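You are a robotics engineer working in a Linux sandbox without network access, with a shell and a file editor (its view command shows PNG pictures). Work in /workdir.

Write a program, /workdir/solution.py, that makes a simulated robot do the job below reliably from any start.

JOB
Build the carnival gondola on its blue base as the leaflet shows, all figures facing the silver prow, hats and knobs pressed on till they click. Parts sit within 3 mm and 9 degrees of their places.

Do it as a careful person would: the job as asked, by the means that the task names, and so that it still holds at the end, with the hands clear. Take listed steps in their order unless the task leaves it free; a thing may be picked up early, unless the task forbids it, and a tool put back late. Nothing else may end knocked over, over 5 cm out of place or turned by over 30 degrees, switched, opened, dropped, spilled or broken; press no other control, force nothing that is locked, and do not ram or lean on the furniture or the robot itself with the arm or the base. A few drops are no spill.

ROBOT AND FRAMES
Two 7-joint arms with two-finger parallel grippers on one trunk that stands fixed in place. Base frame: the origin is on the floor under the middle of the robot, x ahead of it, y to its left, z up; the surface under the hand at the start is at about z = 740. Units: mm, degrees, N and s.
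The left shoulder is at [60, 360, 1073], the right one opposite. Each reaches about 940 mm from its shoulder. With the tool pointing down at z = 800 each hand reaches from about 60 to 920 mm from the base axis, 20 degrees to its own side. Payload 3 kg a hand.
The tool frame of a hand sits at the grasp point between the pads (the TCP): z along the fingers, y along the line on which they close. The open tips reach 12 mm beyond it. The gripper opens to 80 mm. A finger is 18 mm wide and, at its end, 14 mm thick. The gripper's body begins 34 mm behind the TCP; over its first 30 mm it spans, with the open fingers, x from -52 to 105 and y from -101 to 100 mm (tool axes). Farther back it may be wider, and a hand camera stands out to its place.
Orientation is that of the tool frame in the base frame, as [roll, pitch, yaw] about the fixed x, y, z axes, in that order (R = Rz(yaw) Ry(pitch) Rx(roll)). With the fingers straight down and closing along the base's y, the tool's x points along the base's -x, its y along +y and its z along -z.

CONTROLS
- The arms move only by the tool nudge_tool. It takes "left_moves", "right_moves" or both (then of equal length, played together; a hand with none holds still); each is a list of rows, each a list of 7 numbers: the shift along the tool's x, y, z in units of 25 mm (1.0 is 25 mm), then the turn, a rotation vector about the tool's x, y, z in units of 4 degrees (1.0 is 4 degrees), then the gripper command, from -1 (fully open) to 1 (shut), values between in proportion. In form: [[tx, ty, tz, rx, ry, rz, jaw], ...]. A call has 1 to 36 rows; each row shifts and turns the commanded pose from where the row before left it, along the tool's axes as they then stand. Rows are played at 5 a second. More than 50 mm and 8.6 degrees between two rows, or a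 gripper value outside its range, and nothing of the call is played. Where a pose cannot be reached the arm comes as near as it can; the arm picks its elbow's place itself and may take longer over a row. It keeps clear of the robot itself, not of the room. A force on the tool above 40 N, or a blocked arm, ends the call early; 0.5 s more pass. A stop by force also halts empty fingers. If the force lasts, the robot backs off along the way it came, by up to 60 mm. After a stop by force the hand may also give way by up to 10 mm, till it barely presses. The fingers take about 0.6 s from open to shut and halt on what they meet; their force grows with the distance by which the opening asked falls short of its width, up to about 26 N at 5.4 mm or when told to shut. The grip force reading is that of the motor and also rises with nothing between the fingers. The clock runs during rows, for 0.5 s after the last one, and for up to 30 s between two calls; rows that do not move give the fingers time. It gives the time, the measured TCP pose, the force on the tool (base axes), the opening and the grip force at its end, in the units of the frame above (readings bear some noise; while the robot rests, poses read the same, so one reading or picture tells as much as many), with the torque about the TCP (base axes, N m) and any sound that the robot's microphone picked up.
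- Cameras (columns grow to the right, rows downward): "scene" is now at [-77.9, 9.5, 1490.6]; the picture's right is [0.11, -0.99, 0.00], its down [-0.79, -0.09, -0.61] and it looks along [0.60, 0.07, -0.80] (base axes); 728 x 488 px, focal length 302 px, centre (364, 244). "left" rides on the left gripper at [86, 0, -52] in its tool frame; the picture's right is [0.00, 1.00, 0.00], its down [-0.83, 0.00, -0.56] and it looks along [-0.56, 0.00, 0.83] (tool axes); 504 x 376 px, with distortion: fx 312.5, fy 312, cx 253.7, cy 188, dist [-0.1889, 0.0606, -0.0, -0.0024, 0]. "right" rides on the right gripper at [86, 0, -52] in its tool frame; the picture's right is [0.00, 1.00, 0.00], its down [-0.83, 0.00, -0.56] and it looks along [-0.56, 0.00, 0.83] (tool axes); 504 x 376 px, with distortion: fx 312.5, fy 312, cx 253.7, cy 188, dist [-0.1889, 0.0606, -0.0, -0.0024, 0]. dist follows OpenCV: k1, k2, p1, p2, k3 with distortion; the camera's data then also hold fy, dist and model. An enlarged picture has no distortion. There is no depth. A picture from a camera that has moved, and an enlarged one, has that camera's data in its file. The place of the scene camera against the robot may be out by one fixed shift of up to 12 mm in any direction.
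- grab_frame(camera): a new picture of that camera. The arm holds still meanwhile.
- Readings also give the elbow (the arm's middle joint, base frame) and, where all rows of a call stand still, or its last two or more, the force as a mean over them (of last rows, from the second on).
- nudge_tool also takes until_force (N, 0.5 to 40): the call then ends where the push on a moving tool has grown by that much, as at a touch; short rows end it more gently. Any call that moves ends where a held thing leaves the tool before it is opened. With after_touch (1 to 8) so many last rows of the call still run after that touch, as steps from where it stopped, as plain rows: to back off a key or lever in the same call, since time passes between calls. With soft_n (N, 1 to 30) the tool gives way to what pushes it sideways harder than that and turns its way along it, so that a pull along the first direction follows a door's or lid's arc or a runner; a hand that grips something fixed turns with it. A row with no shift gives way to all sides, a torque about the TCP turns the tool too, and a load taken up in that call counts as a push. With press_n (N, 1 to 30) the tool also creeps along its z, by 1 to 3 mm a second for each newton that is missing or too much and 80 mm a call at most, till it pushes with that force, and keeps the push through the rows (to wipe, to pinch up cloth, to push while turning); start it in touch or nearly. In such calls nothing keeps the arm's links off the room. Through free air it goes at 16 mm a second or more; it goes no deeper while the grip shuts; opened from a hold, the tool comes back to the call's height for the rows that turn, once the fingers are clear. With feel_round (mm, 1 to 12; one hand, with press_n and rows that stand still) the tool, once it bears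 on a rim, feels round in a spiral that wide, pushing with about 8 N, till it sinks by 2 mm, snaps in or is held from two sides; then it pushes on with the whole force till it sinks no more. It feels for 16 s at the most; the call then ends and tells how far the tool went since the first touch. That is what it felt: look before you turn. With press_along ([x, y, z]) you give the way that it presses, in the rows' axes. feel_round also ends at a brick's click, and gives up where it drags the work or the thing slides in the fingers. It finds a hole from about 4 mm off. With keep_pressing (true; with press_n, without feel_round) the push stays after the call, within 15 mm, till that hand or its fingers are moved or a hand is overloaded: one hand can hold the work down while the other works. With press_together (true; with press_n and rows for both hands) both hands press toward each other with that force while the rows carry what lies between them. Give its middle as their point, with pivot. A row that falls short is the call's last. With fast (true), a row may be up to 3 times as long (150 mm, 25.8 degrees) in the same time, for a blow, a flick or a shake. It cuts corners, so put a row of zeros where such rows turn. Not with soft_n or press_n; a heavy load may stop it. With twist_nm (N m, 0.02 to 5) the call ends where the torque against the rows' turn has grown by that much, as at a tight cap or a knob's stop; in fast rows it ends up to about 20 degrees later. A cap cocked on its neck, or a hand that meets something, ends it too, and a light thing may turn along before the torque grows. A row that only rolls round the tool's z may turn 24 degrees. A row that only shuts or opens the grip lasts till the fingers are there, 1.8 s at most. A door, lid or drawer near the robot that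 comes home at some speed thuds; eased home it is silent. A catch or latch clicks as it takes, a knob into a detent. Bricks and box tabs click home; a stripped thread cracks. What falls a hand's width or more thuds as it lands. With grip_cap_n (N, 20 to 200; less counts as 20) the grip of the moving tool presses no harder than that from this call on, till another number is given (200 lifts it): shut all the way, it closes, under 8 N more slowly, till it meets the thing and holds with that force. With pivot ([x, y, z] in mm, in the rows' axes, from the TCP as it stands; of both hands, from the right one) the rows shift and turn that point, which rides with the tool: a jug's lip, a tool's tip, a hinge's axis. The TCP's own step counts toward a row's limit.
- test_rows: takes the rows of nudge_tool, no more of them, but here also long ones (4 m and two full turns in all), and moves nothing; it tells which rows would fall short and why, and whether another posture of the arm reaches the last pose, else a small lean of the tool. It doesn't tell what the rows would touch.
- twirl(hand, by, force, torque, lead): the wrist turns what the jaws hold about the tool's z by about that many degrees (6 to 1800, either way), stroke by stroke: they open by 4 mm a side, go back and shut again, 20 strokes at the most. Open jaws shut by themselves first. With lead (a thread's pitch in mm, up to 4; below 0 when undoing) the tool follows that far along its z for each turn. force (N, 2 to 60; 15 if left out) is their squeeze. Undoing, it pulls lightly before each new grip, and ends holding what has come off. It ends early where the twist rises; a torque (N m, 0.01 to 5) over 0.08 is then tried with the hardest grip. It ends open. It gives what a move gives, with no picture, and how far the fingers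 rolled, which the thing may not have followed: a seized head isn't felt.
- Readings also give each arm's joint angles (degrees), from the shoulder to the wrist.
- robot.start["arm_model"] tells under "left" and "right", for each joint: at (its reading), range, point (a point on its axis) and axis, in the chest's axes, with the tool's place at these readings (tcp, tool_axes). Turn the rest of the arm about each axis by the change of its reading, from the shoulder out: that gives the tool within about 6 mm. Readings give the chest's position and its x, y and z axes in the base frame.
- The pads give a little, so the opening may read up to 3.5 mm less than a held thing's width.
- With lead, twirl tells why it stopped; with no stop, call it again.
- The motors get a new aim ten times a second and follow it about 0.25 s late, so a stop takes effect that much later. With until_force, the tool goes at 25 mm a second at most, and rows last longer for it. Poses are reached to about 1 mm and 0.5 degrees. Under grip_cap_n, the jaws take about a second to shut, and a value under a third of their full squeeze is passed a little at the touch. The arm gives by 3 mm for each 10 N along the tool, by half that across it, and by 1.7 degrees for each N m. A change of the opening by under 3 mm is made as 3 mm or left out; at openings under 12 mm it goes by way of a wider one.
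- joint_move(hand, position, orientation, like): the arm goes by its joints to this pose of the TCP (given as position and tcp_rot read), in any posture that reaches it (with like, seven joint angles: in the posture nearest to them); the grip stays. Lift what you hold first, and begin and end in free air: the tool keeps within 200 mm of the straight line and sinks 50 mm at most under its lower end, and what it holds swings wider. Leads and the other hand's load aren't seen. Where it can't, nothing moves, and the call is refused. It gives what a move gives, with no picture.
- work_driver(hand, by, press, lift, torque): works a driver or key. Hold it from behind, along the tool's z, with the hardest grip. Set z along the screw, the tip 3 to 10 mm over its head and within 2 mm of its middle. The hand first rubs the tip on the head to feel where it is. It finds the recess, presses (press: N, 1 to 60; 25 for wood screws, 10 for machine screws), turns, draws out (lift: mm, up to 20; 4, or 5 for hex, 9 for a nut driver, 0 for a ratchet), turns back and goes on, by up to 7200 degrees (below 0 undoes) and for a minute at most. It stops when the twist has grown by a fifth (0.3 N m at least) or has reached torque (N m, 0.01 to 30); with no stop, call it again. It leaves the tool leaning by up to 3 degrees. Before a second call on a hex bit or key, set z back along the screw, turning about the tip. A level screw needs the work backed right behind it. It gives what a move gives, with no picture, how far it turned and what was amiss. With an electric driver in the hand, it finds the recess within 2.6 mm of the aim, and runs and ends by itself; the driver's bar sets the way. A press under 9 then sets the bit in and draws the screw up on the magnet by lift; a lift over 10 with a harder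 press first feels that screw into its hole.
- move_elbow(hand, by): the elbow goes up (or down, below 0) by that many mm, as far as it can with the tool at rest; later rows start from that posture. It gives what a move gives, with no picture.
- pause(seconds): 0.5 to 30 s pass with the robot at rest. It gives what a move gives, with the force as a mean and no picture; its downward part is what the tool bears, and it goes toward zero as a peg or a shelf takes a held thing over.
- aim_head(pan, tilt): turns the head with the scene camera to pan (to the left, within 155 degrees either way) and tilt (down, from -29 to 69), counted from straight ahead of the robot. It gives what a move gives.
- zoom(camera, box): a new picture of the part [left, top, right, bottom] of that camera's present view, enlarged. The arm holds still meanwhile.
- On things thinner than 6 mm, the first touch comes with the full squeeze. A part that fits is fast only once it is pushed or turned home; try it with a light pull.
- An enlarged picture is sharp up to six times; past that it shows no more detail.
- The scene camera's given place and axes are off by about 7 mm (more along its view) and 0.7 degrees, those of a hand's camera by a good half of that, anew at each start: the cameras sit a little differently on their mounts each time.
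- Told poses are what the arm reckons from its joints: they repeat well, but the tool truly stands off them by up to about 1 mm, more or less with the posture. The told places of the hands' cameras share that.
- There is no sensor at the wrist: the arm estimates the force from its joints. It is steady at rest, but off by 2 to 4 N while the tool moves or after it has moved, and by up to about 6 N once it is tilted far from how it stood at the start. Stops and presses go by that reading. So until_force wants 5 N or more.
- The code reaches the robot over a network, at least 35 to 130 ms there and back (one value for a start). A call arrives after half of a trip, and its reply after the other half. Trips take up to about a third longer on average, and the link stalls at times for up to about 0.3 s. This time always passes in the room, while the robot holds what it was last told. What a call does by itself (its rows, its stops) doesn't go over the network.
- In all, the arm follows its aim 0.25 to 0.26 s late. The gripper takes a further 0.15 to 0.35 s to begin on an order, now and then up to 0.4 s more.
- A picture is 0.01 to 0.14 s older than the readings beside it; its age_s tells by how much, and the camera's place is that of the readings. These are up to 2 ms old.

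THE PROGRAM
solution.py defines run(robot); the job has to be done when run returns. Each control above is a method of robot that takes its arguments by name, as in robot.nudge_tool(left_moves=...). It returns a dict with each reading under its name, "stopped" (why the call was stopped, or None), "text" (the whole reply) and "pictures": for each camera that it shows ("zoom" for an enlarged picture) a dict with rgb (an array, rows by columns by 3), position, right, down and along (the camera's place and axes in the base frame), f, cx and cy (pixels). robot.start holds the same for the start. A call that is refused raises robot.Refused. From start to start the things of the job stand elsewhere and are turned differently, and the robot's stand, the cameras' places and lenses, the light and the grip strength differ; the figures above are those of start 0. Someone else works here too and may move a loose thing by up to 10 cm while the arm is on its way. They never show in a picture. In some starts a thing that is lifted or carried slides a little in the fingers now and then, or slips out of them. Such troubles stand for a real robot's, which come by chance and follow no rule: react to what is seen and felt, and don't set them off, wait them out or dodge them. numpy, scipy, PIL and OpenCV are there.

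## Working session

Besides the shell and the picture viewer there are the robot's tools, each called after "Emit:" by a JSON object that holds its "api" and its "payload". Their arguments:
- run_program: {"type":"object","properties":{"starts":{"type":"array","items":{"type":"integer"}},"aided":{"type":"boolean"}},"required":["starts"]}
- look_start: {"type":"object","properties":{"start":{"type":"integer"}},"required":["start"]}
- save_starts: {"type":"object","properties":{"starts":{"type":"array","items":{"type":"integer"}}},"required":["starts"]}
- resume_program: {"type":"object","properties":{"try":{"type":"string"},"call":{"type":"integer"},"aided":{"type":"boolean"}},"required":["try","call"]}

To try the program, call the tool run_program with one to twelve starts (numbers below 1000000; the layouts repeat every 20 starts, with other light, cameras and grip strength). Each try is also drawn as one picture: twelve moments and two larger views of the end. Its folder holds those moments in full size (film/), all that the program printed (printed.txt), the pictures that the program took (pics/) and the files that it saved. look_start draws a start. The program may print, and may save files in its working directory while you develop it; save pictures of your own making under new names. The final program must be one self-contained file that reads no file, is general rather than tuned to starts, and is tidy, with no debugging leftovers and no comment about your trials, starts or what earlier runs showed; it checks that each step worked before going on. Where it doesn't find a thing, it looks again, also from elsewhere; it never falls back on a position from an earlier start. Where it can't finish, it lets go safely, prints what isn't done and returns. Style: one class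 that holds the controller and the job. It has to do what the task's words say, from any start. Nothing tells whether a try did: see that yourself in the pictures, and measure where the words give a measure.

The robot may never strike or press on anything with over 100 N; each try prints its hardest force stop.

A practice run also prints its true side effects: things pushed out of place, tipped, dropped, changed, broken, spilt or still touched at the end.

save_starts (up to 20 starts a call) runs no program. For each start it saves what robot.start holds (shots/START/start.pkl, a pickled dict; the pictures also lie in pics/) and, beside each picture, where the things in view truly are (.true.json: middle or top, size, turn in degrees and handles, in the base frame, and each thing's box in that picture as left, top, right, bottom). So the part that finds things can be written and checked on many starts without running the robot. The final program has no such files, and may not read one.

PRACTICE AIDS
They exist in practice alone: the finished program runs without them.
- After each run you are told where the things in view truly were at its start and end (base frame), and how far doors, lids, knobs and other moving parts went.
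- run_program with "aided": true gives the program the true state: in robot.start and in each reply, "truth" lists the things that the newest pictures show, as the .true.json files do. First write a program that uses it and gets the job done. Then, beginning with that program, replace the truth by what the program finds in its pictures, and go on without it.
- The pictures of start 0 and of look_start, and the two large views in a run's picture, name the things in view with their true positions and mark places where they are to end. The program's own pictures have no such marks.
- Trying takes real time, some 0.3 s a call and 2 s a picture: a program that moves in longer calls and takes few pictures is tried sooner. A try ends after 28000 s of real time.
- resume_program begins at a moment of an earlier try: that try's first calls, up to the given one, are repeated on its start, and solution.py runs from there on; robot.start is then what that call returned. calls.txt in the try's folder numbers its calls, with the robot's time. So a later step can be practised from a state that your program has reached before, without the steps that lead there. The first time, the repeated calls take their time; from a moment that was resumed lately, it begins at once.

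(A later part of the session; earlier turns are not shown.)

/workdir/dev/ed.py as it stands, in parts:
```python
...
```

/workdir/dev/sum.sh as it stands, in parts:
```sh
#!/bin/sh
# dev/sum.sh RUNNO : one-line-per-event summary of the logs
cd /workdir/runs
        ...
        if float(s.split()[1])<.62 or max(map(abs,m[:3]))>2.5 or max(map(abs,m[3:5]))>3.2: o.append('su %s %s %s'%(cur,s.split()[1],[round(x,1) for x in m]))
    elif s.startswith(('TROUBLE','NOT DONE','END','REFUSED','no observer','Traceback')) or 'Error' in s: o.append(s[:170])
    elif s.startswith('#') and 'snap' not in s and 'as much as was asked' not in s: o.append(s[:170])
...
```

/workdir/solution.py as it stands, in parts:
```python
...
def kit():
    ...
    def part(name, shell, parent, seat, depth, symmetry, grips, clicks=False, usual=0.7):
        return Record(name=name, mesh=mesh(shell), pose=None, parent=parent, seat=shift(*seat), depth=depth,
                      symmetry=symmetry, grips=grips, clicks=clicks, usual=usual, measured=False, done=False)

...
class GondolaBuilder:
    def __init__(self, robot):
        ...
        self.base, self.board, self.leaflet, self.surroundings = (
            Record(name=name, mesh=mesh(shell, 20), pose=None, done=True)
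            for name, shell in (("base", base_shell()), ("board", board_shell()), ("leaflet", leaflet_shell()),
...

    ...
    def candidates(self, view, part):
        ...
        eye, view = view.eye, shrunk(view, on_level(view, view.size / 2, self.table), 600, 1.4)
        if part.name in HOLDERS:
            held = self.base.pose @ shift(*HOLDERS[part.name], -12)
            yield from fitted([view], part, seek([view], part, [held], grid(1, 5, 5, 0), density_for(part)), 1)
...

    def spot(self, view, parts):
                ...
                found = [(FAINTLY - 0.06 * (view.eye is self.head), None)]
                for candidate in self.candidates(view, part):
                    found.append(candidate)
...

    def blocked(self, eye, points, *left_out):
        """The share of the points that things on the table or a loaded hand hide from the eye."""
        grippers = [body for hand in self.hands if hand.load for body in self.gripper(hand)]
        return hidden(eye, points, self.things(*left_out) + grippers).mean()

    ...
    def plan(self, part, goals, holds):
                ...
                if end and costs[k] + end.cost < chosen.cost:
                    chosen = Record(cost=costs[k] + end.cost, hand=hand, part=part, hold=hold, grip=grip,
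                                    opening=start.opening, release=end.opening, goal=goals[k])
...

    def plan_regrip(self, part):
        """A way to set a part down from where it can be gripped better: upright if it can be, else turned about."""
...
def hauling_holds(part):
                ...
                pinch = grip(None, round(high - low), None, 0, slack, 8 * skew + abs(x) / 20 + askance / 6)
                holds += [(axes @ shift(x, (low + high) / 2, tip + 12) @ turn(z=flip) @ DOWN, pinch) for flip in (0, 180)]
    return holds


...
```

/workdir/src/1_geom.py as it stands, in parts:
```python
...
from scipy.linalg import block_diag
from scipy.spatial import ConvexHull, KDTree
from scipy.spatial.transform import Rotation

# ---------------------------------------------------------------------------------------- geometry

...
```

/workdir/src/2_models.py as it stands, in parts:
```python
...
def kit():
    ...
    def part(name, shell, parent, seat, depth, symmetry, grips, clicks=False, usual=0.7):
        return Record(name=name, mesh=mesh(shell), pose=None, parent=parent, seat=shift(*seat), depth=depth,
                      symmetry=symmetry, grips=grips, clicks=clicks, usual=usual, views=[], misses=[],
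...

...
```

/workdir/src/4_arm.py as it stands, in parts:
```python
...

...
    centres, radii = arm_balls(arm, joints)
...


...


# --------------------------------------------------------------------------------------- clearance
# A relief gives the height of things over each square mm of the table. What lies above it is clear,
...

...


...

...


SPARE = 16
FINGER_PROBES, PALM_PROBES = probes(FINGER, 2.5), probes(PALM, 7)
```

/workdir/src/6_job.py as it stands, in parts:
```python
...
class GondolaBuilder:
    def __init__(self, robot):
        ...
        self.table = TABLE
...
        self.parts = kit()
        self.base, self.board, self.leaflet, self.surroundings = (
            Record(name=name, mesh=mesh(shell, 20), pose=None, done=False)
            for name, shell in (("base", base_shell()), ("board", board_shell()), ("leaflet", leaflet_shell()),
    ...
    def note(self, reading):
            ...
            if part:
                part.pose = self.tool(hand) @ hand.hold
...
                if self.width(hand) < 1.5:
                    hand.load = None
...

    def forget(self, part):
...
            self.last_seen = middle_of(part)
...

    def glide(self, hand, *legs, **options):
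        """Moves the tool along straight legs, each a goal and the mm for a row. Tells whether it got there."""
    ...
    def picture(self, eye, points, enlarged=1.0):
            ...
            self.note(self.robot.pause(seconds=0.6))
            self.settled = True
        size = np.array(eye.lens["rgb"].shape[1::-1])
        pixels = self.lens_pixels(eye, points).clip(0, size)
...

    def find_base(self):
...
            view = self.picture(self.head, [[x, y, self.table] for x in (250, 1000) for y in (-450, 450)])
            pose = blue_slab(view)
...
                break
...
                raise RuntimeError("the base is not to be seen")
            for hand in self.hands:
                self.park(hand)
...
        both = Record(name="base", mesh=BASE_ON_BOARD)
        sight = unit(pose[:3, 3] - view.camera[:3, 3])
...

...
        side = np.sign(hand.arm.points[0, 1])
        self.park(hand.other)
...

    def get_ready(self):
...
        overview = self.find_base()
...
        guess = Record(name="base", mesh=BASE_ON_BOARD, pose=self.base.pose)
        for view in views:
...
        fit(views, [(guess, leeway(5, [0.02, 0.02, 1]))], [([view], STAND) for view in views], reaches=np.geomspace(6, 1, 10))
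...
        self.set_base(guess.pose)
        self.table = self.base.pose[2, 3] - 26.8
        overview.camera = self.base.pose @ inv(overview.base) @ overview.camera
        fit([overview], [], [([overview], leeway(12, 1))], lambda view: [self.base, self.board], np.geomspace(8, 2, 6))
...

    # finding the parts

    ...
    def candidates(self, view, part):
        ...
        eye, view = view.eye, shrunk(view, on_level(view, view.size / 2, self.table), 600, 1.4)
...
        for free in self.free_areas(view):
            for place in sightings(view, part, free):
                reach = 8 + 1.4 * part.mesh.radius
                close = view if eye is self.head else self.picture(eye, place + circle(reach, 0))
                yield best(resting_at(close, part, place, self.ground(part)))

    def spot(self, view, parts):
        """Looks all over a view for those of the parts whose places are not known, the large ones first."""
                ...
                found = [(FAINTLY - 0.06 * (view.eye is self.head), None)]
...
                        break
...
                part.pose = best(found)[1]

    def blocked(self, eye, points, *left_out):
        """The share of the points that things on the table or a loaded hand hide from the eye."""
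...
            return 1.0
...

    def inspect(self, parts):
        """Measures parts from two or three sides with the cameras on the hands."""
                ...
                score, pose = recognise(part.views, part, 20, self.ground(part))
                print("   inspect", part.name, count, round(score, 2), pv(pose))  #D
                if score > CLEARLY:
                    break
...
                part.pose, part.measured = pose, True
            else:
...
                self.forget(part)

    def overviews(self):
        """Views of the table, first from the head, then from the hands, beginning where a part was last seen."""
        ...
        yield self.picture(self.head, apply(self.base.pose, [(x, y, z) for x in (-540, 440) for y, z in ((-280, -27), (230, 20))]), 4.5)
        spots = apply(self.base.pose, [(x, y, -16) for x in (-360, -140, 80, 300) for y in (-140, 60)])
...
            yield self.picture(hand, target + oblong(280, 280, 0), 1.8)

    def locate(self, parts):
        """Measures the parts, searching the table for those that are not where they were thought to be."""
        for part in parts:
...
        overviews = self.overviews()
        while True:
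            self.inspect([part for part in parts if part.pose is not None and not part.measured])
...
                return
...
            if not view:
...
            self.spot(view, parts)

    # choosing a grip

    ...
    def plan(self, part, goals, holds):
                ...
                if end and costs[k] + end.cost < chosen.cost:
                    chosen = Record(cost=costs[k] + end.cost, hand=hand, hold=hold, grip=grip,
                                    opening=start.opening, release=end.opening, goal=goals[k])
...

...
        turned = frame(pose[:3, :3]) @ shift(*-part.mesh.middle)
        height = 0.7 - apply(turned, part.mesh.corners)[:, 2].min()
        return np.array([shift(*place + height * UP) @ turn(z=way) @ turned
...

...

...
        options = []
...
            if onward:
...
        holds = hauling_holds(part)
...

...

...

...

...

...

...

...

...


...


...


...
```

```bash
cd /workdir && export OMP_NUM_THREADS=1 OPENBLAS_NUM_THREADS=1 && cp -r src /tmp/src_ctx5a && python - <<'E'
exec(open('/workdir/dev/ed.py').read())
with F('src/1_geom.py') as f: f.rep("import ConvexHull","import ConvexHull, KDTree")
with F('src/2_models.py') as f: f.rep("usual=usual, measured=False, done=False)","usual=usual, views=[], misses=[],\n                      measured=False, clicked=False, done=False)")
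with F('src/4_arm.py') as f:
    f.cut("def arm_gaps(","# ------",'''def arm_gaps(arm, joints, other_arm, other_joints, with_hands=True):
    """The room that each posture leaves to the other arm; that between the two hands may be left out."""
    centres, radii = arm_balls(arm, joints)
    others, other_radii = arm_balls(other_arm, np.atleast_2d(other_joints))
    gaps = np.linalg.norm(centres[:, :, None] - others[:, None], axis=3) - radii[:, None] - other_radii
    if not with_hands:
        gaps[:, 11:, 11:] = np.inf
    return gaps.min((1, 2))


def behind_arm(arm, joints, eye, point):
    """Whether an arm, its hand left out, stands between an eye and a point."""
    (centres,), radii = arm_balls(arm, joints[None])
    return np.any(np.linalg.norm(np.linspace(eye, point, 20)[:, None] - centres[:11], axis=2) < radii[:11])


''')
    f.rep("FINGER_PROBES, PALM_PROBES =",'''def hands_gap(one, other):
    """The least room between two hands that both hold a part, while either of them opens and draws back."""
    def cloud(plan, spares, backs):
        points = np.vstack([PALM_PROBES, *(finger_probes(plan.grip.width + spare) for spare in spares)])
        return np.vstack([apply(inv(plan.hold) @ shift(z=-back), points) for back in backs])

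    trees = [(KDTree(cloud(staying, [0], [0])), leaving) for staying, leaving in ((one, other), (other, one))]
    return min(tree.query(cloud(leaving, (0, SPARE), (0, 10, 25)), distance_upper_bound=16)[0].min() for tree, leaving in trees)


SPARE = 16
FINGER_PROBES, PALM_PROBES =''')
with F('src/6_job.py') as f:
    f.rep("""                part.pose = self.tool(hand) @ hand.hold
                if self""","""                part.pose = self.tool(hand) @ hand.hold
                part.clicked |= any(sound in reading["text"] for sound in ("snap", "click"))
                if self""")
    f.rep("        self.settled = True\n        self.parts","        self.settled, self.last_seen, self.random = True, None, np.random.default_rng(0)\n        self.parts")
    f.cut("    def find_base(self):","        both = Record",'''    def find_base(self):
        """Finds the base with the head, if need be with the arms out of the way and the head turned."""
        for pan in (0, 30, -30, None):
            view = self.picture(self.head, [[x, y, self.table] for x in (250, 1000) for y in (-450, 450)])
            pose = blue_slab(view)
            if pose is not None:
                break
            if pan is None:
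                raise RuntimeError("the base is not to be seen")
            for hand in self.hands:
                self.park(hand)
            self.note(self.robot.aim_head(pan=pan, tilt=52))
            self.head.camera = told_camera(self.robot.grab_frame(camera="scene")["pictures"]["scene"])
''')
    f.cut("    def get_ready(self):","    # finding the parts",'''    def view_base(self, hand):
        """Calibrates the camera of a hand over the base and returns its view of it."""
        side = np.sign(hand.arm.points[0, 1])
        self.park(hand.other)
        for x, y in ((-20, 90), (-110, 60), (-70, 180)):
            self.travel(hand, shift(*self.base.pose[:3, 3] + [x, side * y, 260]) @ turn(z=-90 * side) @ DOWN @ turn(y=30))
            hand.mount = MOUNT
            match = self.calibrate(hand)
            print("calib", match)  #D
            if match > 0.4:
                return self.picture(hand, around(self.base, 20))
        raise RuntimeError(f"the {hand.name} camera does not show the fingers as it should")

    def get_ready(self):
        """Measures the base with both hands, and by it where the head's camera stands."""
        overview = self.find_base()
        views = [self.view_base(hand) for hand in self.hands]
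        guess = Record(name="base", mesh=BASE_ON_BOARD, pose=self.base.pose)
        for view in views:
            view.scene = view.grippers[view.eye.name]
        poses = [shift(z=z) @ guess.pose @ turn(z=way) for z in range(-24, 25, 8) for way in (-1.5, 0, 1.5)]
        _, guess.pose = seek(views, guess, poses, grid(2, 30, 30, 4), 0.5)[0]
        fit(views, [(guess, leeway(5, [0.02, 0.02, 1]))], [([view], STAND) for view in views], reaches=np.geomspace(6, 1, 10))
        print("base", guess.pose[:3, 3], np.array([edge_match(view, guess) for view in views]))  #D
        if min(edge_match(view, guess) for view in views) < 0.35:
            raise RuntimeError("the base is not clearly to be seen")
        self.set_base(guess.pose)
        self.table = self.base.pose[2, 3] - 26.8
        overview.camera = self.base.pose @ inv(overview.base) @ overview.camera
        fit([overview], [], [([overview], leeway(12, 1))], lambda view: [self.base, self.board], np.geomspace(8, 2, 6))
        self.head.camera, self.base.done = overview.camera, True

''')
    f.rep("mesh=mesh(shell, 20), pose=None, done=True)","mesh=mesh(shell, 20), pose=None, done=False)")
    f.cut("        if part.name in HOLDERS:\n            held","    def spot(",'''        places = [self.base.pose @ shift(*HOLDERS[part.name], -12)] if part.name in HOLDERS else []
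        if part.parent.done and part.views:
            places.append(part.parent.pose @ part.seat)
        for pose in places:
            yield from fitted([view], part, seek([view], part, [pose], grid(1, 5, 5, 0), density_for(part)), 1)
        for free in self.free_areas(view):
            for place in sightings(view, part, free):
                reach = 8 + 1.4 * part.mesh.radius
                close = view if eye is self.head else self.picture(eye, place + circle(reach, 0))
                yield best(resting_at(close, part, place, self.ground(part)))

''')
    f.cut("                for candidate in self.candidates","                part.pose = best(found)",'''                for score, pose in self.candidates(view, part):
                    if all(np.linalg.norm(apply(pose, part.mesh.middle) - miss) > 15 for miss in part.misses):
                        found.append((score, pose))
                    if found[-1][0] > (CLEARLY + FAIRLY) / 2:
                        break
                print("   spot", part.name, np.array([score for score, _ in found[1:]]))  #D
''')
    f.cut("        grippers = [body for hand in self.hands if hand.load","    def inspect",'''        loaded = [hand for hand in self.hands if hand.load]
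        if any(behind_arm(hand.arm, self.joints(hand), eye, points.mean(0)) for hand in loaded):
            return 1.0
        return hidden(eye, points, self.things(*left_out) + [body for hand in loaded for body in self.gripper(hand)]).mean()

''')
    f.rep("round(score, 2), pv(pose))","round(score, 2), pv(pose))  #D")
    f.cut("            part.pose, part.measured = pose, True","    def overviews",'''            if score > FAIRLY:
                part.pose, part.measured = pose, True
            else:
                part.misses.append(middle_of(part))
                self.forget(part)

''')
    f.cut("    def forget(self, part):","    def glide",'''    def forget(self, part):
        if self.last_seen is None:
            self.last_seen = middle_of(part)
        part.pose, part.measured = None, False

''')
    f.cut("        spots = apply(self.base.pose, [(x, y, -16)","    # choosing a grip",'''        spots = apply(self.base.pose, [(x, y, -16) for x in (-360, -140, 80, 300) for y in (-140, 60)])
        first = spots[0] if self.last_seen is None else np.r_[self.last_seen[:2], spots[0, 2]]
        for target in sorted([first, first, *spots], key=lambda spot: np.linalg.norm(spot - first)):
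            sight = [*self.random.normal(0, 0.3, 2), 1]
            hand = self.take_stand(self.hands, target, (65, 80), (340,), lambda eye: angle(eye - target, sight) / 10)
            yield self.picture(hand, target + oblong(280, 280, 0), 1.8)

    def locate(self, parts):
        """Measures the parts, searching the table for those that are not where they were thought to be."""
        for part in parts:
            part.misses = []
        overviews = self.overviews()
        while True:
            self.inspect([part for part in parts if part.pose is not None and not part.measured])
            if all(part.measured for part in parts):
                self.last_seen = None
                return
            view = next(overviews, None)
            if not view:
                raise RuntimeError("not to be seen: " + ", ".join(part.name for part in parts if not part.measured))
            self.spot(view, parts)

''')
    f.cut("    def plan_regrip(self, part):","    def watch(",'''    def set_aside(self, part, pose):
        """Poses in which a part, tilted as in this pose, just touches the board at free places."""
        turned = frame(pose[:3, :3]) @ shift(*-part.mesh.middle)
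        height = 0.7 - apply(turned, part.mesh.corners)[:, 2].min()
        return np.array([shift(*place + height * UP) @ turn(z=way) @ turned
                         for place in self.free_places(part) for way in range(0, 360, 30)])

    def plan_upright(self, part):
        """A way to stand a part on its foot at a free place."""
        return part.name not in HOLDERS and self.plan(part, self.set_aside(part, np.eye(4)), fitting_holds(part))

    def plan_haul(self, part):
        """A way to lay a part where it can be gripped better: turned to suit, or at least away from other things."""
        options = []
        for pose in self.set_aside(part, part.pose):
            laid = Record(**{**vars(part), "pose": pose})
            onward = self.plan_direct(laid) or self.plan_upright(laid)
            if onward:
                options.append((onward.cost, pose[None]))
        if sunk(relief(self.things(part), 20, self.table), [part.pose], part.mesh.corners)[0] > 4 or on_base(self.base, part):
            options.append((np.inf, self.set_aside(part, part.pose)))
        holds = hauling_holds(part)
        plans = (self.plan(part, goals, holds) for _, goals in sorted(options, key=lambda option: option[0]))
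        return next(filter(None, plans), None)

    def approaches(self, hand, part, holds, outer, inner):
        """Plans for those of the holds on a part that a hand can take."""
        efforts = self.effort(hand, [tool for tool, _ in holds], outer) if holds else []
        for effort, (tool, grip) in zip(efforts, holds):
            room = effort < 4 and self.room(tool, grip, outer, inner)
            if room:
                yield Record(cost=effort + grip.cost + room.cost, hand=hand, hold=inv(room.tool) @ part.pose, grip=grip,
                             opening=room.opening, release=room.opening, goal=part.pose)

    def meeting(self, lifting, seating, heights):
        """The easiest pose of a part before the base in which both hands can hold it, or None."""
        place = shift(self.base.pose[0, 3] - 90, 0, self.table + 200)
        poses = place @ ATTITUDES @ lifting.hold
        sides = [(poses @ inv(plan.hold))[:, 1:3, 2] * [np.sign(plan.hand.arm.points[0, 1]), 1] for plan in (lifting, seating)]
        poses = poses[np.all(np.hstack(sides) < 0.2, axis=1)]
        costs, joints = 0, []
        for plan in (lifting, seating):
            tools = poses @ inv(plan.hold)
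            posture, awkward = postures(plan.hand.arm, tools)
            low = np.maximum(sunk(heights, tools, PALM_PROBES[::5]), arm_sunk(heights, plan.hand.arm, posture)) > -20
            costs += np.where(low, np.inf, awkward + postures(plan.hand.arm, tools @ shift(z=-APART), posture)[1])
            joints += [plan.hand.arm, posture]
        room = arm_gaps(*joints, with_hands=False)
        costs += np.where(room < 10, np.inf, 20 / room.clip(1))
        return poses[costs.argmin()] if costs.min() < 8 else None

    def plan_handover(self, part):
        """A way to lift a part as it lies and to pass it to the other hand, which can then seat it."""
        outer, inner = self.reliefs(), self.reliefs(part)
        seated = [Record(**{**vars(part), "pose": goal}) for goal in self.goals(part)[::1 + part.symmetry // 5]]
        holds, pairs = hauling_holds(part), []
        for hand in self.hands:
            seatings = [plan for end in seated for plan in self.approaches(hand.other, end, fitting_holds(end), inner, inner)]
            pairs += itertools.product(self.approaches(hand, part, holds, outer, inner), seatings)
        options, heights = [], relief(self.things(part) + [self.surroundings], 20, self.table + 52)
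        for lifting, seating in sorted(pairs, key=lambda pair: pair[0].cost + pair[1].cost):
            if len(options) < 25 and fingers_apart(lifting, seating):
                room = hands_gap(lifting, seating)
                options += [(lifting.cost + seating.cost + 15 / min(room, 16), lifting, seating)] * bool(room > 3)
        for _, lifting, seating in sorted(options, key=lambda option: option[0]):
            lifting.goal, lifting.onward = self.meeting(lifting, seating, heights), seating
            if lifting.goal is not None:
                return lifting
        return None

    # handling

    def goals(self, part):
        return np.array(spins(part, part.parent.pose @ part.seat))

    def withdraw(self, hand, way, *legs):
        """Takes the hand one way, to distances from where it is, each with the mm for a row."""
        if not self.glide(hand, *((shift(*distance * way) @ hand.aim, mm) for distance, mm in legs)):
            raise RuntimeError(self.reading["stopped"])

    def grasp(self, part, plan, way, distance):
        """Brings the fingers round a part from a distance that way, and shuts them."""
        hand = plan.hand
        feel = 2.5 * (plan.grip.slack < 2)
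        tool = shift(*-feel * way) @ part.pose @ inv(plan.hold)
        legs = (distance - 8, 4), (4 + feel, 4), (0, 1.2)
        if not self.glide(hand, *((shift(*left * way) @ tool, mm) for left, mm in legs), until_force=9):
            if gap(hand.aim, tool)[0] > 3 + feel:
                self.withdraw(hand, way, (distance, 4))
                raise RuntimeError(f"the fingers met something beside the {part.name}")
            self.withdraw(hand, way, (0.6, 1))
        opening = hand.jaw
        self.set_jaw(hand, 0)
        print("   grip", self.width(hand), plan.grip.width, pv(inv(tool) @ self.tool(hand)))  #D
        if not 0.55 * plan.grip.width < self.width(hand) < plan.grip.width + 2.5:
            self.set_jaw(hand, opening)
            self.withdraw(hand, way, (distance, 4))
            raise RuntimeError(f"the fingers missed the {part.name}")
        hand.load, hand.hold, part.clicked = part, inv(self.tool(hand)) @ part.pose, False

    def pick(self, part, plan):
        hand, tool = plan.hand, part.pose @ inv(plan.hold)
        height = max(apply(part.pose, part.mesh.corners)[:, 2].max() + 22 - tool[2, 3], 30)
        part.measured = False
        self.set_jaw(hand, plan.opening)
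        self.travel(hand, shift(z=height) @ tool)
        view, guess = self.picture(hand, around(part, 5)), body_at(part, part.pose)
        fit([view, *part.views], [(guess, leeway([2, 2, 0.4], 2))], [([old], STAND) for old in part.views],
            reaches=np.geomspace(2.5, 0.25, 8))
        print("   pregrasp", round(likeness([view], part, guess.pose), 2), middle_of(guess) - middle_of(part))  #D
        SHOW([view], [guess], "pre")  #D
        if likeness([view], part, guess.pose) < FAINTLY:
            raise RuntimeError(f"the {part.name} is not where it was")
        part.pose = nearest_spin(part, guess.pose, part.pose)
        self.grasp(part, plan, UP, height)
        self.withdraw(hand, UP, (18, 3), (height + 10, 10))

    def hand_over(self, part, lifting):
        """Passes a held part to the other hand and seats it with that."""
        giver, taker, seating = lifting.hand, lifting.hand.other, lifting.onward
        tool = lifting.goal @ inv(seating.hold)
        self.park(taker)
        self.set_jaw(taker, seating.grip.width + SPARE)
        self.travel(giver, lifting.goal @ inv(giver.hold))
        self.travel(taker, tool @ shift(z=-APART))
        try:
            self.glide(taker, (tool @ shift(z=-70), 12), (tool @ shift(z=-40), 5))
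            if self.size_up([giver, taker], part, 9) < FAINTLY:
                raise RuntimeError(f"the {part.name} does not sit in the fingers as it should")
            giver.hold = inv(self.tool(giver)) @ inv(taker.drift) @ part.pose
            part.pose = self.tool(giver) @ giver.hold
            self.grasp(part, seating, -(part.pose @ inv(seating.hold))[:3, 2], 40)
            self.release(giver, lifting.grip.width + SPARE, -giver.aim[:3, 2])
            self.withdraw(giver, -giver.aim[:3, 2], (APART - 30, 15))
        finally:
            self.withdraw(taker, -taker.aim[:3, 2], (60 if taker.load else APART - 40, 12))
        self.park(giver)
        self.insert(part, seating)

''')
    f.rep('print("   no observer", trouble)','print("   no observer", trouble)  #D')
    f.cut("    def size_up(","def handy(",'''    def size_up(self, eyes, part, slack, *parents):
        """Measures a part between the first hand's fingers, and its parent in the same pictures. Returns its likeness."""
        hand, tool, before = eyes[0], self.tool(eyes[0]), part.pose
        fingers = self.gripper(hand)[:2]
        joint = np.vstack([apply(part.pose, circle(14, part.depth)),
                           *(apply(parent.pose @ part.seat, circle(14, part.depth - 12)) for parent in parents)])
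        whole = np.r_[joint, around(part, 6 + part.mesh.radius / 8), apply(tool, oblong(24, self.width(hand) + 30, 0))]
        regions = [whole, joint] if parents and 27 < part.mesh.radius < 100 else [whole]
        shots = [[self.picture(eye, region, 1.0 if eye is hand else 1.5) for region in regions] for eye in eyes]
        views, stands = sum(shots, []), [(group, leeway(1.5, 0.15)) for group in shots[1:]]
        if stands:
            fit(shots[1], [], stands, lambda view: [*fingers, *parents], np.geomspace(3, 0.8, 4))
        wide, density = [group[0] for group in shots], 1.5 * density_for(part)
        poses = [tool @ turn(y=swing) @ inv(tool) @ before for swing in np.linspace(-3, 3, 13) * slack]
        ranked = seek(wide, part, poses, grid(1 / density, slack, 2, slack) @ tool[:3, :3].T, density)
        _, pose = best(fitted(wide, part, ranked, 2) + fitted(wide, part, [(0, before)], 1))
        part.pose = nearest_spin(part, pose, before)
        loose = [(part, leeway(2, 3))] + [(parent, leeway(2, 3 if part.clicks else [0.25, 0.25, 0.6])) for parent in parents]
        fit(views, loose, stands, lambda view: fingers, np.geomspace(2.5, 0.2, 9))
        eyes[-1].drift = views[-1].camera @ inv(self.camera(eyes[-1]))
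        if hand.load:
            hand.hold = inv(tool) @ part.pose
        print("   size_up %.2f" % likeness(wide, part, part.pose), np.array([[edge_match(v, b) for v in views] for b in (part, *parents)]).ravel(), "moved", pv(inv(before) @ part.pose), "drift", apply(eyes[-1].drift, tool[:3, 3]) - tool[:3, 3],  #D
              *(x for parent in parents for x in ("rel", pv(inv(nearest_spin(part, parent.pose @ part.seat, part.pose)) @ part.pose), "par", pv(inv(part.parent.pose @ part.seat) @ parent.pose @ part.seat))))  #D
        SHOW(views, [part, *parents] + fingers, "%.2f" % likeness(wide, part, part.pose))  #D
        return likeness(wide, part, part.pose)

    def insert(self, part, plan):
        """Lowers a held part onto its seat under both cameras, lets go, and looks whether it sits there."""
        hand, parent = plan.hand, body_at(part.parent, part.parent.pose)

        def above(height):
            goal = nearest_spin(part, parent.pose @ part.seat, plan.goal)
            return goal @ shift(z=height) @ inv(hand.hold)

        self.travel(hand, above(part.depth + 20))
        eyes = self.watch(hand, part, plan.goal)
        for _ in range(4):
            if self.size_up(eyes, part, 9, parent) < FAINTLY:
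                raise RuntimeError(f"the {part.name} does not sit in the fingers as it should")
            self.glide(hand, (above(part.depth + 14), 3), (above(part.depth + 7), 2), until_force=10)
            self.size_up(eyes, part, 4, parent)
            self.glide(hand, (above(part.depth + 3), 1), (above(-3), 1), until_force=9)
            sunk_by = part.depth - (inv(parent.pose @ part.seat) @ part.pose)[2, 3]
            print("   in", round(part.depth - sunk_by, 2), pv(inv(above(0)) @ self.tool(hand)), self.reading[hand.name + "_wrist_force"])  #D
            if sunk_by > 0.7 and self.press(hand, part) if part.clicks else sunk_by > 0.6 * part.depth:
                break
            self.glide(hand, (above(part.depth + 16), 3))
            parent.pose = part.parent.pose
        else:
            raise RuntimeError(f"the {part.name} does not go in")
        self.release(hand, plan.release, UP)
        part.pose = nearest_spin(part, parent.pose @ part.seat, part.pose)
        part.done = self.size_up(eyes, part, 4, parent) > FAIRLY and is_home(part, parent)
        print("   DONE" if part.done else "   NOT DONE", part.name, "%.2f %.1f" % offset_from(part, part.pose, parent.pose @ part.seat), "t", self.reading["t"])  #D

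    def press(self, hand, part):
        """Presses a held part down, harder each time, till it clicks. Tells whether it did."""
        for force in (12, 20, 26, 30):
            if not part.clicked:
                along = hand.aim[:3, :3].T @ -part.pose[:3, 2]
                self.reading = self.robot.nudge_tool(**{hand.name + "_moves": [[0] * 6 + [1]] * 6},
                                                     press_n=force, press_along=along.tolist())
                hand.aim = self.tool(hand)
                self.note(self.reading)
                print("   press", force, part.clicked, hand.aim[:3, 3], self.reading[hand.name + "_wrist_force"])  #D
        return part.clicked

    def release(self, hand, opening, way):
        hand.load = None
        self.set_jaw(hand, opening)
        self.withdraw(hand, way, (10, 2.5), (28, 6))

    def set_down(self, part, plan):
        hand, tool = plan.hand, plan.goal @ inv(plan.hand.hold)
        self.travel(hand, shift(z=25) @ tool)
        self.glide(hand, (shift(z=6) @ tool, 3), (shift(z=-2) @ tool, 1), until_force=6)
        self.release(hand, plan.release, UP)
        part.measured = False

    def let_go(self, hand):
        """Sets down what the hand holds at a free place."""
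        part = hand.load
        if part:
            reliefs, goals = self.reliefs(), self.set_aside(part, part.pose)
            opening = min(round(self.width(hand)) + SPARE, 80)
            rises = (4 + sunk(reliefs[7], goals @ inv(hand.hold), np.r_[PALM_PROBES, finger_probes(opening)])).clip(0)
            goals[:, 2, 3] += rises
            costs = self.effort(hand, goals @ inv(hand.hold), reliefs) + rises / 5
            self.set_down(part, Record(hand=hand, goal=goals[costs.argmin()], release=opening))

    def choose(self, part):
        """The plan and the action for the next move of a part. It may change roles with one that is just like it."""
        twins = [other for other in self.parts
                 if np.array_equal(other.mesh.corners, part.mesh.corners) and np.array_equal(other.mesh.paints, part.mesh.paints)
                 and other.measured and not other.done]
        for planner, action in ((self.plan_direct, self.insert), (self.plan_upright, self.set_down),
                                (self.plan_haul, self.set_down), (self.plan_handover, self.hand_over)):
            for twin in twins:
                part.pose, part.views, twin.pose, twin.views = twin.pose, twin.views, part.pose, part.views
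                plan = planner(part)
                if plan:
                    print("PLAN", part.name, planner.__name__[5:], plan.hand.name, round(plan.cost, 2), plan.opening, plan.release, "tilts",  #D
                          [round(angle((pose @ inv(plan.hold))[:3, 2], -UP)) for pose in (part.pose, plan.goal)], "call", self.robot.n)  #D
                    return plan, action
        part.measured = False
        raise RuntimeError(f"there is no way to grip the {part.name}")

    def add(self, part):
        """Takes a part to its seat, or to where it can be gripped for that."""
        for hand in self.hands:
            self.let_go(hand)
        self.locate([part])
        part.done = is_home(part, part.parent)
        if not part.done:
            plan, action = self.choose(part)
            self.pick(part, plan)
            action(part, plan)

    def attempt(self, step, *arguments):
        try:
            step(*arguments)
        except (RuntimeError, self.robot.Refused) as trouble:
            print("Trouble:", trouble)

    def build(self):
        for _ in range(3):
            if not self.base.done:
                self.attempt(self.get_ready)
        if self.base.done:
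            self.attempt(self.locate, self.parts)
        for part in self.parts:
            for _ in range(7):
                if part.parent.done and not part.done:
                    self.attempt(self.add, part)
        for step in (self.let_go, self.park):
            for hand in self.hands:
                self.attempt(step, hand)
        missing = [part.name for part in self.parts if not part.done]
        print("Not in place: " + ", ".join(missing) if missing else "The gondola is built.")


def is_home(part, parent):
    mm, degrees = offset_from(part, part.pose, parent.pose @ part.seat)
    return mm < 2.9 and degrees < 6 and part.clicked >= part.clicks


def on_base(base, part):
    return np.all(np.abs(apply(inv(base.pose), middle_of(part))[:2]) < base.mesh.corners[:, :2].max(0))


''')
    f.rep("hand=hand, part=part, hold=hold","hand=hand, hold=hold")
    f.rep("""                holds += [(axes @ shift(x, (low + high) / 2, tip + 12) @ turn(z=flip) @ DOWN, pinch) for flip in (0, 180)]
    return holds
""","""                holds += [(axes @ shift(x, (low + high) / 2, tip) @ turn(z=flip) @ on_tips(lean), pinch)
                          for flip in (0, 180) for lean in (0, -20, 20, -40, 40)]
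    return holds


@functools.lru_cache
def on_tips(lean):
    \"\"\"The pose of a leaning tool whose fingertips stand at the origin.\"\"\"
    tool = DOWN @ turn(y=lean)
    corners = apply(tool, FINGER.corners)
    lowest = corners[:, 2].min()
    return shift(-corners[corners[:, 2] < lowest + 2, 0].mean(), 0, -lowest) @ tool
""")
    f.s+='''

def run(robot):
    GondolaBuilder(robot).build()
'''
    f.rep("BASE_ON_BOARD = mesh","APART = 150\nATTITUDES = np.array([frame(rotation) for rotation in Rotation.random(4000, 0).as_matrix()])\nBASE_ON_BOARD = mesh")
with F('src/4_arm.py') as f:
    f.rep("def hands_gap(",'''def fingers_apart(one, other):
    """Whether the fingertips of two hands that both hold a part keep out of each other's way."""
    x, y, z = np.abs(apply(shift(z=-3) @ one.hold @ inv(other.hold), finger_probes(other.grip.width)[::3])).T
    return not np.any((x < 12) & (z < 12) & (y > one.grip.width / 2 - 3) & (y < one.grip.width / 2 + 25))


def hands_gap(''')
E
cat > build.sh <<'E'
#!/bin/sh
# build.sh            : final build (lines ending in #D are dropped)
# build.sh dev/..py   : dev build
cd /workdir
if [ $# = 0 ]; then cat src/*.py | grep -v '#D$' > solution.py; else cat src/*.py "$@" > solution.py; fi
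python -c "import ast;ast.parse(open('solution.py').read())"; wc -l solution.py
E
cat > /tmp/a.py <<'E'
exec(open('/workdir/dev/t.py').read())
rng=np.random.default_rng(int(sys.argv[1]))
for name in sys.argv[2:]:
    j,(hand,part,goal)=snap(sorted(glob.glob('/tmp/snap/015_start27/*watch*_%s.pkl'%name))[-1]); hand.load=None
    K={p.name:p for p in kit()}
    for p in j.parts: p.grips=K[p.name].grips; p.measured=False
    for side in resting_sides(part):
        R=turn(z=rng.uniform(0,360))@frame(Rotation.align_vectors([-UP],[side])[0].as_matrix())@shift(*-part.mesh.middle)
        P=shift(*apply(j.base.pose,[rng.uniform(-250,200),rng.uniform(-190,-120),-16]))@R
        part.pose=shift(z=sunk(j.ground(part),[P],part.mesh.corners)[0])@P; part.measured=True; t0=time.time()
        try: plan,act=j.choose(part)
        except RuntimeError as e: print('FAIL',name,side,time.time()-t0); continue
        o=getattr(plan,'onward',0)
        print('    side',side,'t %.1f'%(time.time()-t0),*(('w',plan.grip.width,'at',inv(plan.hold)[:3,3],'gap %.1f'%hands_gap(plan,o),'z',(plan.goal@inv(plan.hold))[:3,2],(plan.goal@inv(o.hold))[:3,2]) if o else ()))
E
python /tmp/a.py 0 curl comb oar strawhat blackhat 2>&1 | cut -c1-170 > /tmp/o1 & python /tmp/a.py 1 seat lantern hull redpole lady 2>&1 | cut -c1-170; wait; cat /tmp/o1
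```

```text
PLAN seat direct left 0.36 53 53 tilts [0, 0] call 0
    side [-0. -0. -1.] t 0.2
PLAN seat upright right 5.09 53 53 tilts [30, 60] call 0
    side [-1.  0. -0.] t 0.3
PLAN seat handover left 0.65 54 54 tilts [20, 65] call 0
    side [0.78 0.   0.62] t 4.0 w 34 at [-7.2  -0.09  2.99] gap 7.6 z [-0.48 -0.77 -0.43] [-0.64  0.76  0.09]
PLAN seat haul left 0.65 63 63 tilts [0, 0] call 0
    side [ 0.  1. -0.] t 5.4
PLAN seat haul left 0.94 49 49 tilts [0, 0] call 0
    side [ 0. -1. -0.] t 4.9
PLAN seat direct right 3.43 53 53 tilts [60, 7] call 0
    side [ 0.79 -0.   -0.61] t 0.3
PLAN lantern direct right 0.08 34 34 tilts [8, 8] call 0
    side [-0. -0. -1.] t 0.4
PLAN lantern direct right 4.81 22 22 tilts [37, 45] call 0
    side [ 0.98  0.13 -0.13] t 0.1
PLAN lantern handover right 2.95 41 41 tilts [40, 91] call 0
    side [0. 0. 1.] t 5.5 w 15 at [-0.05 -0.7  16.54] gap 5.7 z [-0.88  0.48  0.02] [ 0.87  0.18 -0.47]
PLAN hull direct right 0.84 63 70 tilts [8, 8] call 0
    side [-0. -0. -1.] t 0.1
PLAN hull haul left 6.21 74 74 tilts [20, 20] call 0
    side [-0.01  0.95 -0.31] t 1.6
PLAN hull handover right 5.91 78 78 tilts [0, 63] call 0
    side [-0.01 -0.95 -0.31] t 6.3 w 74 at [-114.39    0.06   40.97] gap inf z [-0.47  0.76 -0.45] [ 0.41  0.12 -0.9 ]
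PLAN hull haul left 2.19 69 69 tilts [0, 0] call 0
    side [-0.    0.66  0.75] t 1.4
PLAN hull handover left 3.53 69 69 tilts [20, 101] call 0
    side [-0.   -0.66  0.75] t 6.3 w 49 at [-22.99   4.4   11.2 ] gap 7.9 z [-0.82 -0.54  0.2 ] [ 0.99 -0.01  0.13]
PLAN red pole direct right 0.0 31 31 tilts [0, 0] call 0
    side [-0. -0. -1.] t 0.2
PLAN red pole direct left 3.41 31 31 tilts [45, 45] call 0
    side [ 0.92  0.38 -0.  ] t 0.1
PLAN red pole handover left 0.02 31 31 tilts [0, 87] call 0
    side [-0. -0.  1.] t 5.4 w 11 at [ 0. -0. 26.] gap inf z [ 0.03 -1.   -0.05] [-0.03  1.    0.05]
PLAN lady direct right 0.58 37 30 tilts [15, 15] call 0
    side [-0. -0. -1.] t 1.0
PLAN lady upright right 4.02 37 37 tilts [25, 68] call 0
    side [-0.98 -0.17  0.05] t 0.3
PLAN lady upright left 3.96 37 37 tilts [25, 68] call 0
    side [-0.64  0.77  0.05] t 0.4
PLAN lady haul right 1.42 71 71 tilts [0, 0] call 0
    side [-0.38 -0.92  0.04] t 7.9
PLAN lady haul left 0.76 71 71 tilts [0, 0] call 0
    side [0.28 0.96 0.05] t 6.9
PLAN lady haul left 0.99 71 71 tilts [0, 0] call 0
    side [ 0.61 -0.79  0.04] t 7.9
PLAN lady haul left 0.73 70 70 tilts [0, 0] call 0
    side [1.   0.07 0.05] t 7.6
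PLAN lady handover right 0.1 40 40 tilts [0, 94] call 0
    side [-0. -0.  1.] t 2.6 w 20 at [-0.33 -0.14  4.73] gap 13.6 z [0.08 0.99 0.06] [-0.21 -0.98 -0.06]
PLAN curl direct right 0.04 24 24 tilts [0, 0] call 0
    side [-0. -0. -1.] t 0.1
PLAN curl handover left 2.67 33 33 tilts [0, 90] call 0
    side [ 0. -1. -0.] t 2.9 w 20 at [ 2.54 11.    5.82] gap 8.6 z [0.98 0.18 0.  ] [-0.18  0.98  0.1 ]
PLAN curl handover left 1.32 34 34 tilts [0, 18] call 0
    side [-0.  1. -0.] t 4.1 w 14 at [ -0.07 -11.    10.84] gap inf z [ 0.12 -0.28 -0.95] [-0.59  0.75 -0.29]
PLAN curl direct right 2.39 24 24 tilts [45, 37] call 0
    side [-0.99  0.   -0.13] t 0.0
PLAN curl haul right 0.69 77 77 tilts [0, 0] call 0
    side [ 0.99  0.   -0.14] t 1.3
PLAN curl handover right 1.74 25 25 tilts [20, 53] call 0
    side [0.05 0.   1.  ] t 0.8 w 5 at [ 9.09  0.26 17.92] gap 6.2 z [-0.14  0.79 -0.6 ] [-0.24 -0.96  0.1 ]
PLAN comb direct right 0.36 24 24 tilts [8, 7] call 0
    side [-0. -0. -1.] t 0.1
PLAN comb handover right 1.62 48 48 tilts [20, 41] call 0
    side [-0.  1. -0.] t 8.4 w 28 at [  5.86 -12.5   43.67] gap 5.1 z [-0.28  0.59 -0.76] [-0.43 -0.9  -0.09]
PLAN comb haul left 0.73 76 76 tilts [0, 0] call 0
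    side [ 0. -1. -0.] t 0.6
PLAN comb direct left 3.11 30 24 tilts [36, 45] call 0
    side [ 0.99 -0.   -0.15] t 0.1
PLAN comb direct right 2.62 24 24 tilts [44, 45] call 0
    side [-1.    0.   -0.02] t 0.0
PLAN comb handover left 0.45 24 24 tilts [20, 92] call 0
    side [ 0.34 -0.    0.94] t 0.9 w 4 at [ 5.01 -0.02 22.07] gap 11.1 z [-0.11 -0.99  0.03] [-0.55  0.83 -0.02]
PLAN oar direct left 2.44 24 12 tilts [8, 8] call 0
    side [-0. -0. -1.] t 0.5
PLAN oar handover left 0.9 27 27 tilts [0, 24] call 0
    side [ 0.  1. -0.] t 1.9 w 7 at [ 26.82 -11.    46.65] gap 13.8 z [ 0.24 -0.32 -0.92] [-0.86  0.36 -0.35]
PLAN oar handover right 0.97 29 29 tilts [0, 84] call 0
    side [ 0. -1. -0.] t 2.0 w 9 at [18.64 11.   37.69] gap inf z [-0.84  0.54 -0.11] [-0.54 -0.84 -0.  ]
PLAN oar handover right 0.42 24 24 tilts [0, 72] call 0
    side [-0.74 -0.    0.67] t 1.5 w 4 at [21.69 -0.   27.18] gap inf z [-0.37  0.88 -0.31] [-0.14 -0.98 -0.15]
PLAN oar direct left 4.04 24 12 tilts [12, 45] call 0
    side [ 0.84 -0.   -0.55] t 0.3
PLAN straw hat direct left 0.09 35 35 tilts [0, 0] call 0
    side [-0. -0. -1.] t 0.1
PLAN straw hat handover right 0.07 46 46 tilts [0, 94] call 0
    side [0. 0. 1.] t 1.5 w 26 at [-0.01 -0.02 -3.  ] gap 4.2 z [0.08 0.99 0.06] [-0.08 -0.99 -0.06]
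PLAN straw hat handover left 1.34 46 46 tilts [20, 28] call 0
    side [ 0.65 -0.5   0.57] t 1.8 w 26 at [ 0.95 -0.9  -8.54] gap 4.4 z [ 0.18 -0.44 -0.88] [-0.82  0.55 -0.15]
PLAN black hat direct right 0.16 45 45 tilts [0, 0] call 0
    side [-0. -0. -1.] t 0.1
PLAN black hat handover right 0.5 48 48 tilts [0, 96] call 0
    side [0. 0. 1.] t 1.6 w 28 at [ 3.11 -5.26 -2.1 ] gap 5.3 z [0.11 0.99 0.11] [-0.11 -0.99 -0.11]
PLAN black hat handover left 0.82 48 48 tilts [0, 53] call 0
    side [ 0.41 -0.72  0.56] t 2.1 w 28 at [-0.22  0.53 -3.9 ] gap 5.3 z [-0.32 -0.73 -0.6 ] [-0.41  0.91  0.04]
PLAN black hat handover left 1.99 48 48 tilts [20, 90] call 0
    side [-0.5  -0.87  0.  ] t 6.0 w 28 at [5.57 9.61 1.72] gap 5.0 z [-0.68 -0.74 -0.  ] [ 0.05  0.42 -0.9 ]
```

```bash
cd /workdir && export OMP_NUM_THREADS=1 OPENBLAS_NUM_THREADS=1 && python - <<'E'
exec(open('/workdir/dev/ed.py').read())
with F('src/6_job.py') as f:
    f.rep('''"""A way to lay a part where it can be gripped better: turned to suit, or at least away from other things."""''','''"""A way to lay a part at a free place, turned so that it can be gripped better."""''')
    f.cut("        if sunk(relief(self.things(part), 20, self.table), [part.pose]","        holds = hauling_holds(part)\n        plans","")
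    f.rep("    def approaches(",'''    def plan_clear(self, part):
        """A way to get a part away from what is round it."""
        return self.plan(part, self.set_aside(part, part.pose), hauling_holds(part))

    def approaches(''')
    f.rep("(self.plan_handover, self.hand_over)):","(self.plan_handover, self.hand_over),\n                                (self.plan_clear, self.set_down)):")
    f.cut("def on_base(","def handy(","")
    f.rep("""            if skew < 0.5 and slack > 0:
                pinch = grip(None, round(high - low), None, 0, slack, 8 * skew + abs(x) / 20 + askance / 6)""","""            pointed = 10 / (2 + min(np.ptp(one[:, 0]), np.ptp(other[:, 0])))
            if skew < 0.5 and slack > 0:
                pinch = grip(None, round(high - low), None, 0, slack, 8 * skew + abs(x) / 30 + askance / 6 + pointed)""")
with F('dev/main.py') as f:
    f.cut("def run(robot):",None,'''def sabotage(j,todo):
    """dev: lets a part fall once after it is picked. todo: name -> (height, tilt) at a free place, or ('seat', height, dx, dy)"""
    pick=j.pick
    def g(part,plan):
        pick(part,plan); s=todo.pop(part.name,None); hand=plan.hand
        if not s: return
        if s[0]=='seat': tool=shift(s[2],s[3],part.depth+s[1])@plan.goal@inv(hand.hold)
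        else:
            T=np.array([shift(*p+s[0]*UP)@turn(z=w)@DOWN@turn(y=s[1])@turn(x=s[2]) for p in j.free_places(part)[:1] for w in range(10,360,40)])
            tool=T[postures(hand.arm,T)[1].argmin()]
        j.travel(hand,tool); hand.load=None; j.set_jaw(hand,60); j.forget(part); raise RuntimeError('SABOTAGE '+part.name)
    j.pick=g
exec(open('/workdir/dev/cases.py').read()) if 0 else None
def run(robot):
    sys.stdout=open('log.txt','w',buffering=1); cv2.setNumThreads(1)
    j=GondolaBuilder(Rec(robot)); only,todo=CASES.get(int(os.getcwd().split('start')[-1]),(None,{}))
    sabotage(j,todo)
    if only:
        add=j.add; j.add=lambda p:add(p) if p.name in only else None
    try: j.build()
    except Exception: traceback.print_exc(file=sys.stdout)
    print('END not done:',[p.name for p in j.parts if not p.done and (not only or p.name in only)],'t',j.reading['t'],'cpu %.0f'%time.process_time())
    sys.stdout=sys.__stdout__; print(' '*3000)
''')
    f.rep("exec(open('/workdir/dev/cases.py').read()) if 0 else None\n","")
with F('dev/sum.sh') as f: f.rep("'TROUBLE'","'Trouble'")
E
cat > dev/cases.py <<'E'
CASES={
 2:(['hull','curl','comb','oar'],{'curl':(75,0,12),'comb':(85,0,-12),'oar':(90,0,12)}),
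 6:(['hull','gondolier','gentleman','straw hat','black hat'],{'straw hat':(85,-100,0),'black hat':(85,-105,0)}),
}
E
python - <<'E'
exec(open('/workdir/dev/t.py').read())
for t in (-100,100): print(t,apply(DOWN@turn(y=t),PALM_PROBES)[:,2].min())
E
./build.sh dev/rec.py dev/cases.py dev/main.py
```

```text
-100 -120.02108331962624
100 -80.03079217194764
2023 solution.py
```

```bash
cd /workdir && sed -i "s/(85,-100,0)/(100,88,0)/; s/(85,-105,0)/(100,88,0)/" dev/cases.py && ./build.sh dev/rec.py dev/cases.py dev/main.py
```

```text
2023 solution.py
```

Emit:
{"api": "run_program", "payload": {"starts": [2,6], "aided": true}}

```text
start 2: the program ran to its end; ended at 949 s after 563 calls; force stops 0; side effects: none; picture: runs/016_start2/film.png
truly, at the start (base frame, mm): gondola hull middle [396.0, -20.0, 773.0], turned -90.0 degrees; red seat middle [417.0, 293.0, 772.0], turned -96.0 degrees; pink lady figure middle [435.0, 333.0, 776.0], turned 91.0 degrees; purple gentleman figure middle [328.0, 161.0, 776.0], turned 84.0 degrees; striped gondolier figure middle [339.0, 77.0, 776.0], turned -129.0 degrees; silver prow comb middle [583.0, -270.0, 793.0], turned -90.0 degrees; gold stern curl middle [523.0, -261.0, 783.0], turned -90.0 degrees; wooden oar middle [463.0, -280.0, 797.0], turned -90.0 degrees; little lantern middle [615.0, -318.0, 775.0], turned -77.0 degrees; red striped pole middle [533.0, -365.0, 810.0], turned -90.0 degrees; blue striped pole middle [468.0, -365.0, 810.0], turned -90.0 degrees; straw hat middle [600.0, 244.0, 756.0], turned 1.0 degrees; black hat middle [533.0, 329.0, 757.0], turned -90.0 degrees; gold knob middle [399.0, -363.0, 758.0], turned 32.0 degrees; gold knob middle [429.0, -255.0, 758.0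], turned -157.0 degrees; canal base middle [533.0, -20.0, 763.0], turned -90.0 degrees
truly, at the end (base frame, mm): gondola hull middle [525.0, -20.0, 789.0], turned -90.0 degrees; red seat middle [417.0, 293.0, 772.0], turned -96.0 degrees; pink lady figure middle [435.0, 333.0, 776.0], turned 90.0 degrees; purple gentleman figure middle [328.0, 161.0, 776.0], turned 84.0 degrees; striped gondolier figure middle [339.0, 77.0, 776.0], turned -129.0 degrees; silver prow comb middle [525.0, -148.0, 827.0], turned -90.0 degrees; gold stern curl middle [525.0, 98.0, 817.0], turned -90.0 degrees; wooden oar middle [487.0, 93.0, 796.0], turned -90.0 degrees; little lantern middle [615.0, -318.0, 775.0], turned -77.0 degrees; red striped pole middle [533.0, -365.0, 810.0], turned -90.0 degrees; blue striped pole middle [468.0, -365.0, 810.0], turned -90.0 degrees; straw hat middle [600.0, 244.0, 756.0], turned 1.0 degrees; black hat middle [533.0, 329.0, 757.0], turned -90.0 degrees; gold knob middle [400.0, -364.0, 758.0], turned -49.0 degrees; gold knob middle [430.0, -256.0, 758.0], turned -74.0 degrees; red tape gun middle [487.0, -786.0, 769.0], turned 10.0 degrees

start 6: the program ran to its end; ended at 614 s after 393 calls; force stops 0; side effects: none; picture: runs/016_start6/film.png
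truly, at the start (base frame, mm): gondola hull middle [396.0, -20.0, 773.0], turned -90.0 degrees; red seat middle [444.0, 381.0, 772.0], turned -106.0 degrees; pink lady figure middle [310.0, 5.0, 776.0], turned 9.0 degrees; purple gentleman figure middle [616.0, 248.0, 776.0], turned 65.0 degrees; striped gondolier figure middle [339.0, 230.0, 776.0], turned 103.0 degrees; silver prow comb middle [583.0, -269.0, 793.0], turned -90.0 degrees; gold stern curl middle [523.0, -260.0, 783.0], turned -90.0 degrees; wooden oar middle [463.0, -279.0, 797.0], turned -90.0 degrees; little lantern middle [672.0, -302.0, 764.0], turned -153.0 degrees; red striped pole middle [533.0, -365.0, 810.0], turned -90.0 degrees; blue striped pole middle [468.0, -365.0, 810.0], turned -90.0 degrees; straw hat middle [705.0, 313.0, 745.0], turned -136.0 degrees; black hat middle [533.0, 329.0, 757.0], turned -90.0 degrees; gold knob middle [374.0, -289.0, 758.0], turned -11.0 degrees; gold knob middle [433.0, -362.0, 758.0], turned 169.0 degrees; canal base middle [533.0, -20.0, 763.0], turned -90.0 degrees
truly, at the end (base frame, mm): gondola hull middle [525.0, -19.0, 789.0], turned -90.0 degrees; red seat middle [444.0, 381.0, 772.0], turned -106.0 degrees; pink lady figure middle [310.0, 5.0, 776.0], turned 9.0 degrees; purple gentleman figure middle [526.0, -47.0, 800.0], turned -90.0 degrees; striped gondolier figure middle [526.0, 60.0, 823.0], turned -90.0 degrees; silver prow comb middle [583.0, -270.0, 793.0], turned -90.0 degrees; gold stern curl middle [523.0, -260.0, 783.0], turned -90.0 degrees; wooden oar middle [463.0, -279.0, 797.0], turned -90.0 degrees; little lantern middle [672.0, -302.0, 764.0], turned -153.0 degrees; red striped pole middle [533.0, -365.0, 810.0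], turned -90.0 degrees; blue striped pole middle [468.0, -365.0, 810.0], turned -90.0 degrees; straw hat middle [526.0, 60.0, 847.0], turned -98.0 degrees; black hat middle [528.0, -45.0, 825.0], turned 29.0 degrees; gold knob middle [374.0, -291.0, 758.0], turned -97.0 degrees; gold knob middle [433.0, -363.0, 758.0], turned -105.0 degrees; red tape gun middle [487.0, -786.0, 769.0], turned 10.0 degrees
```

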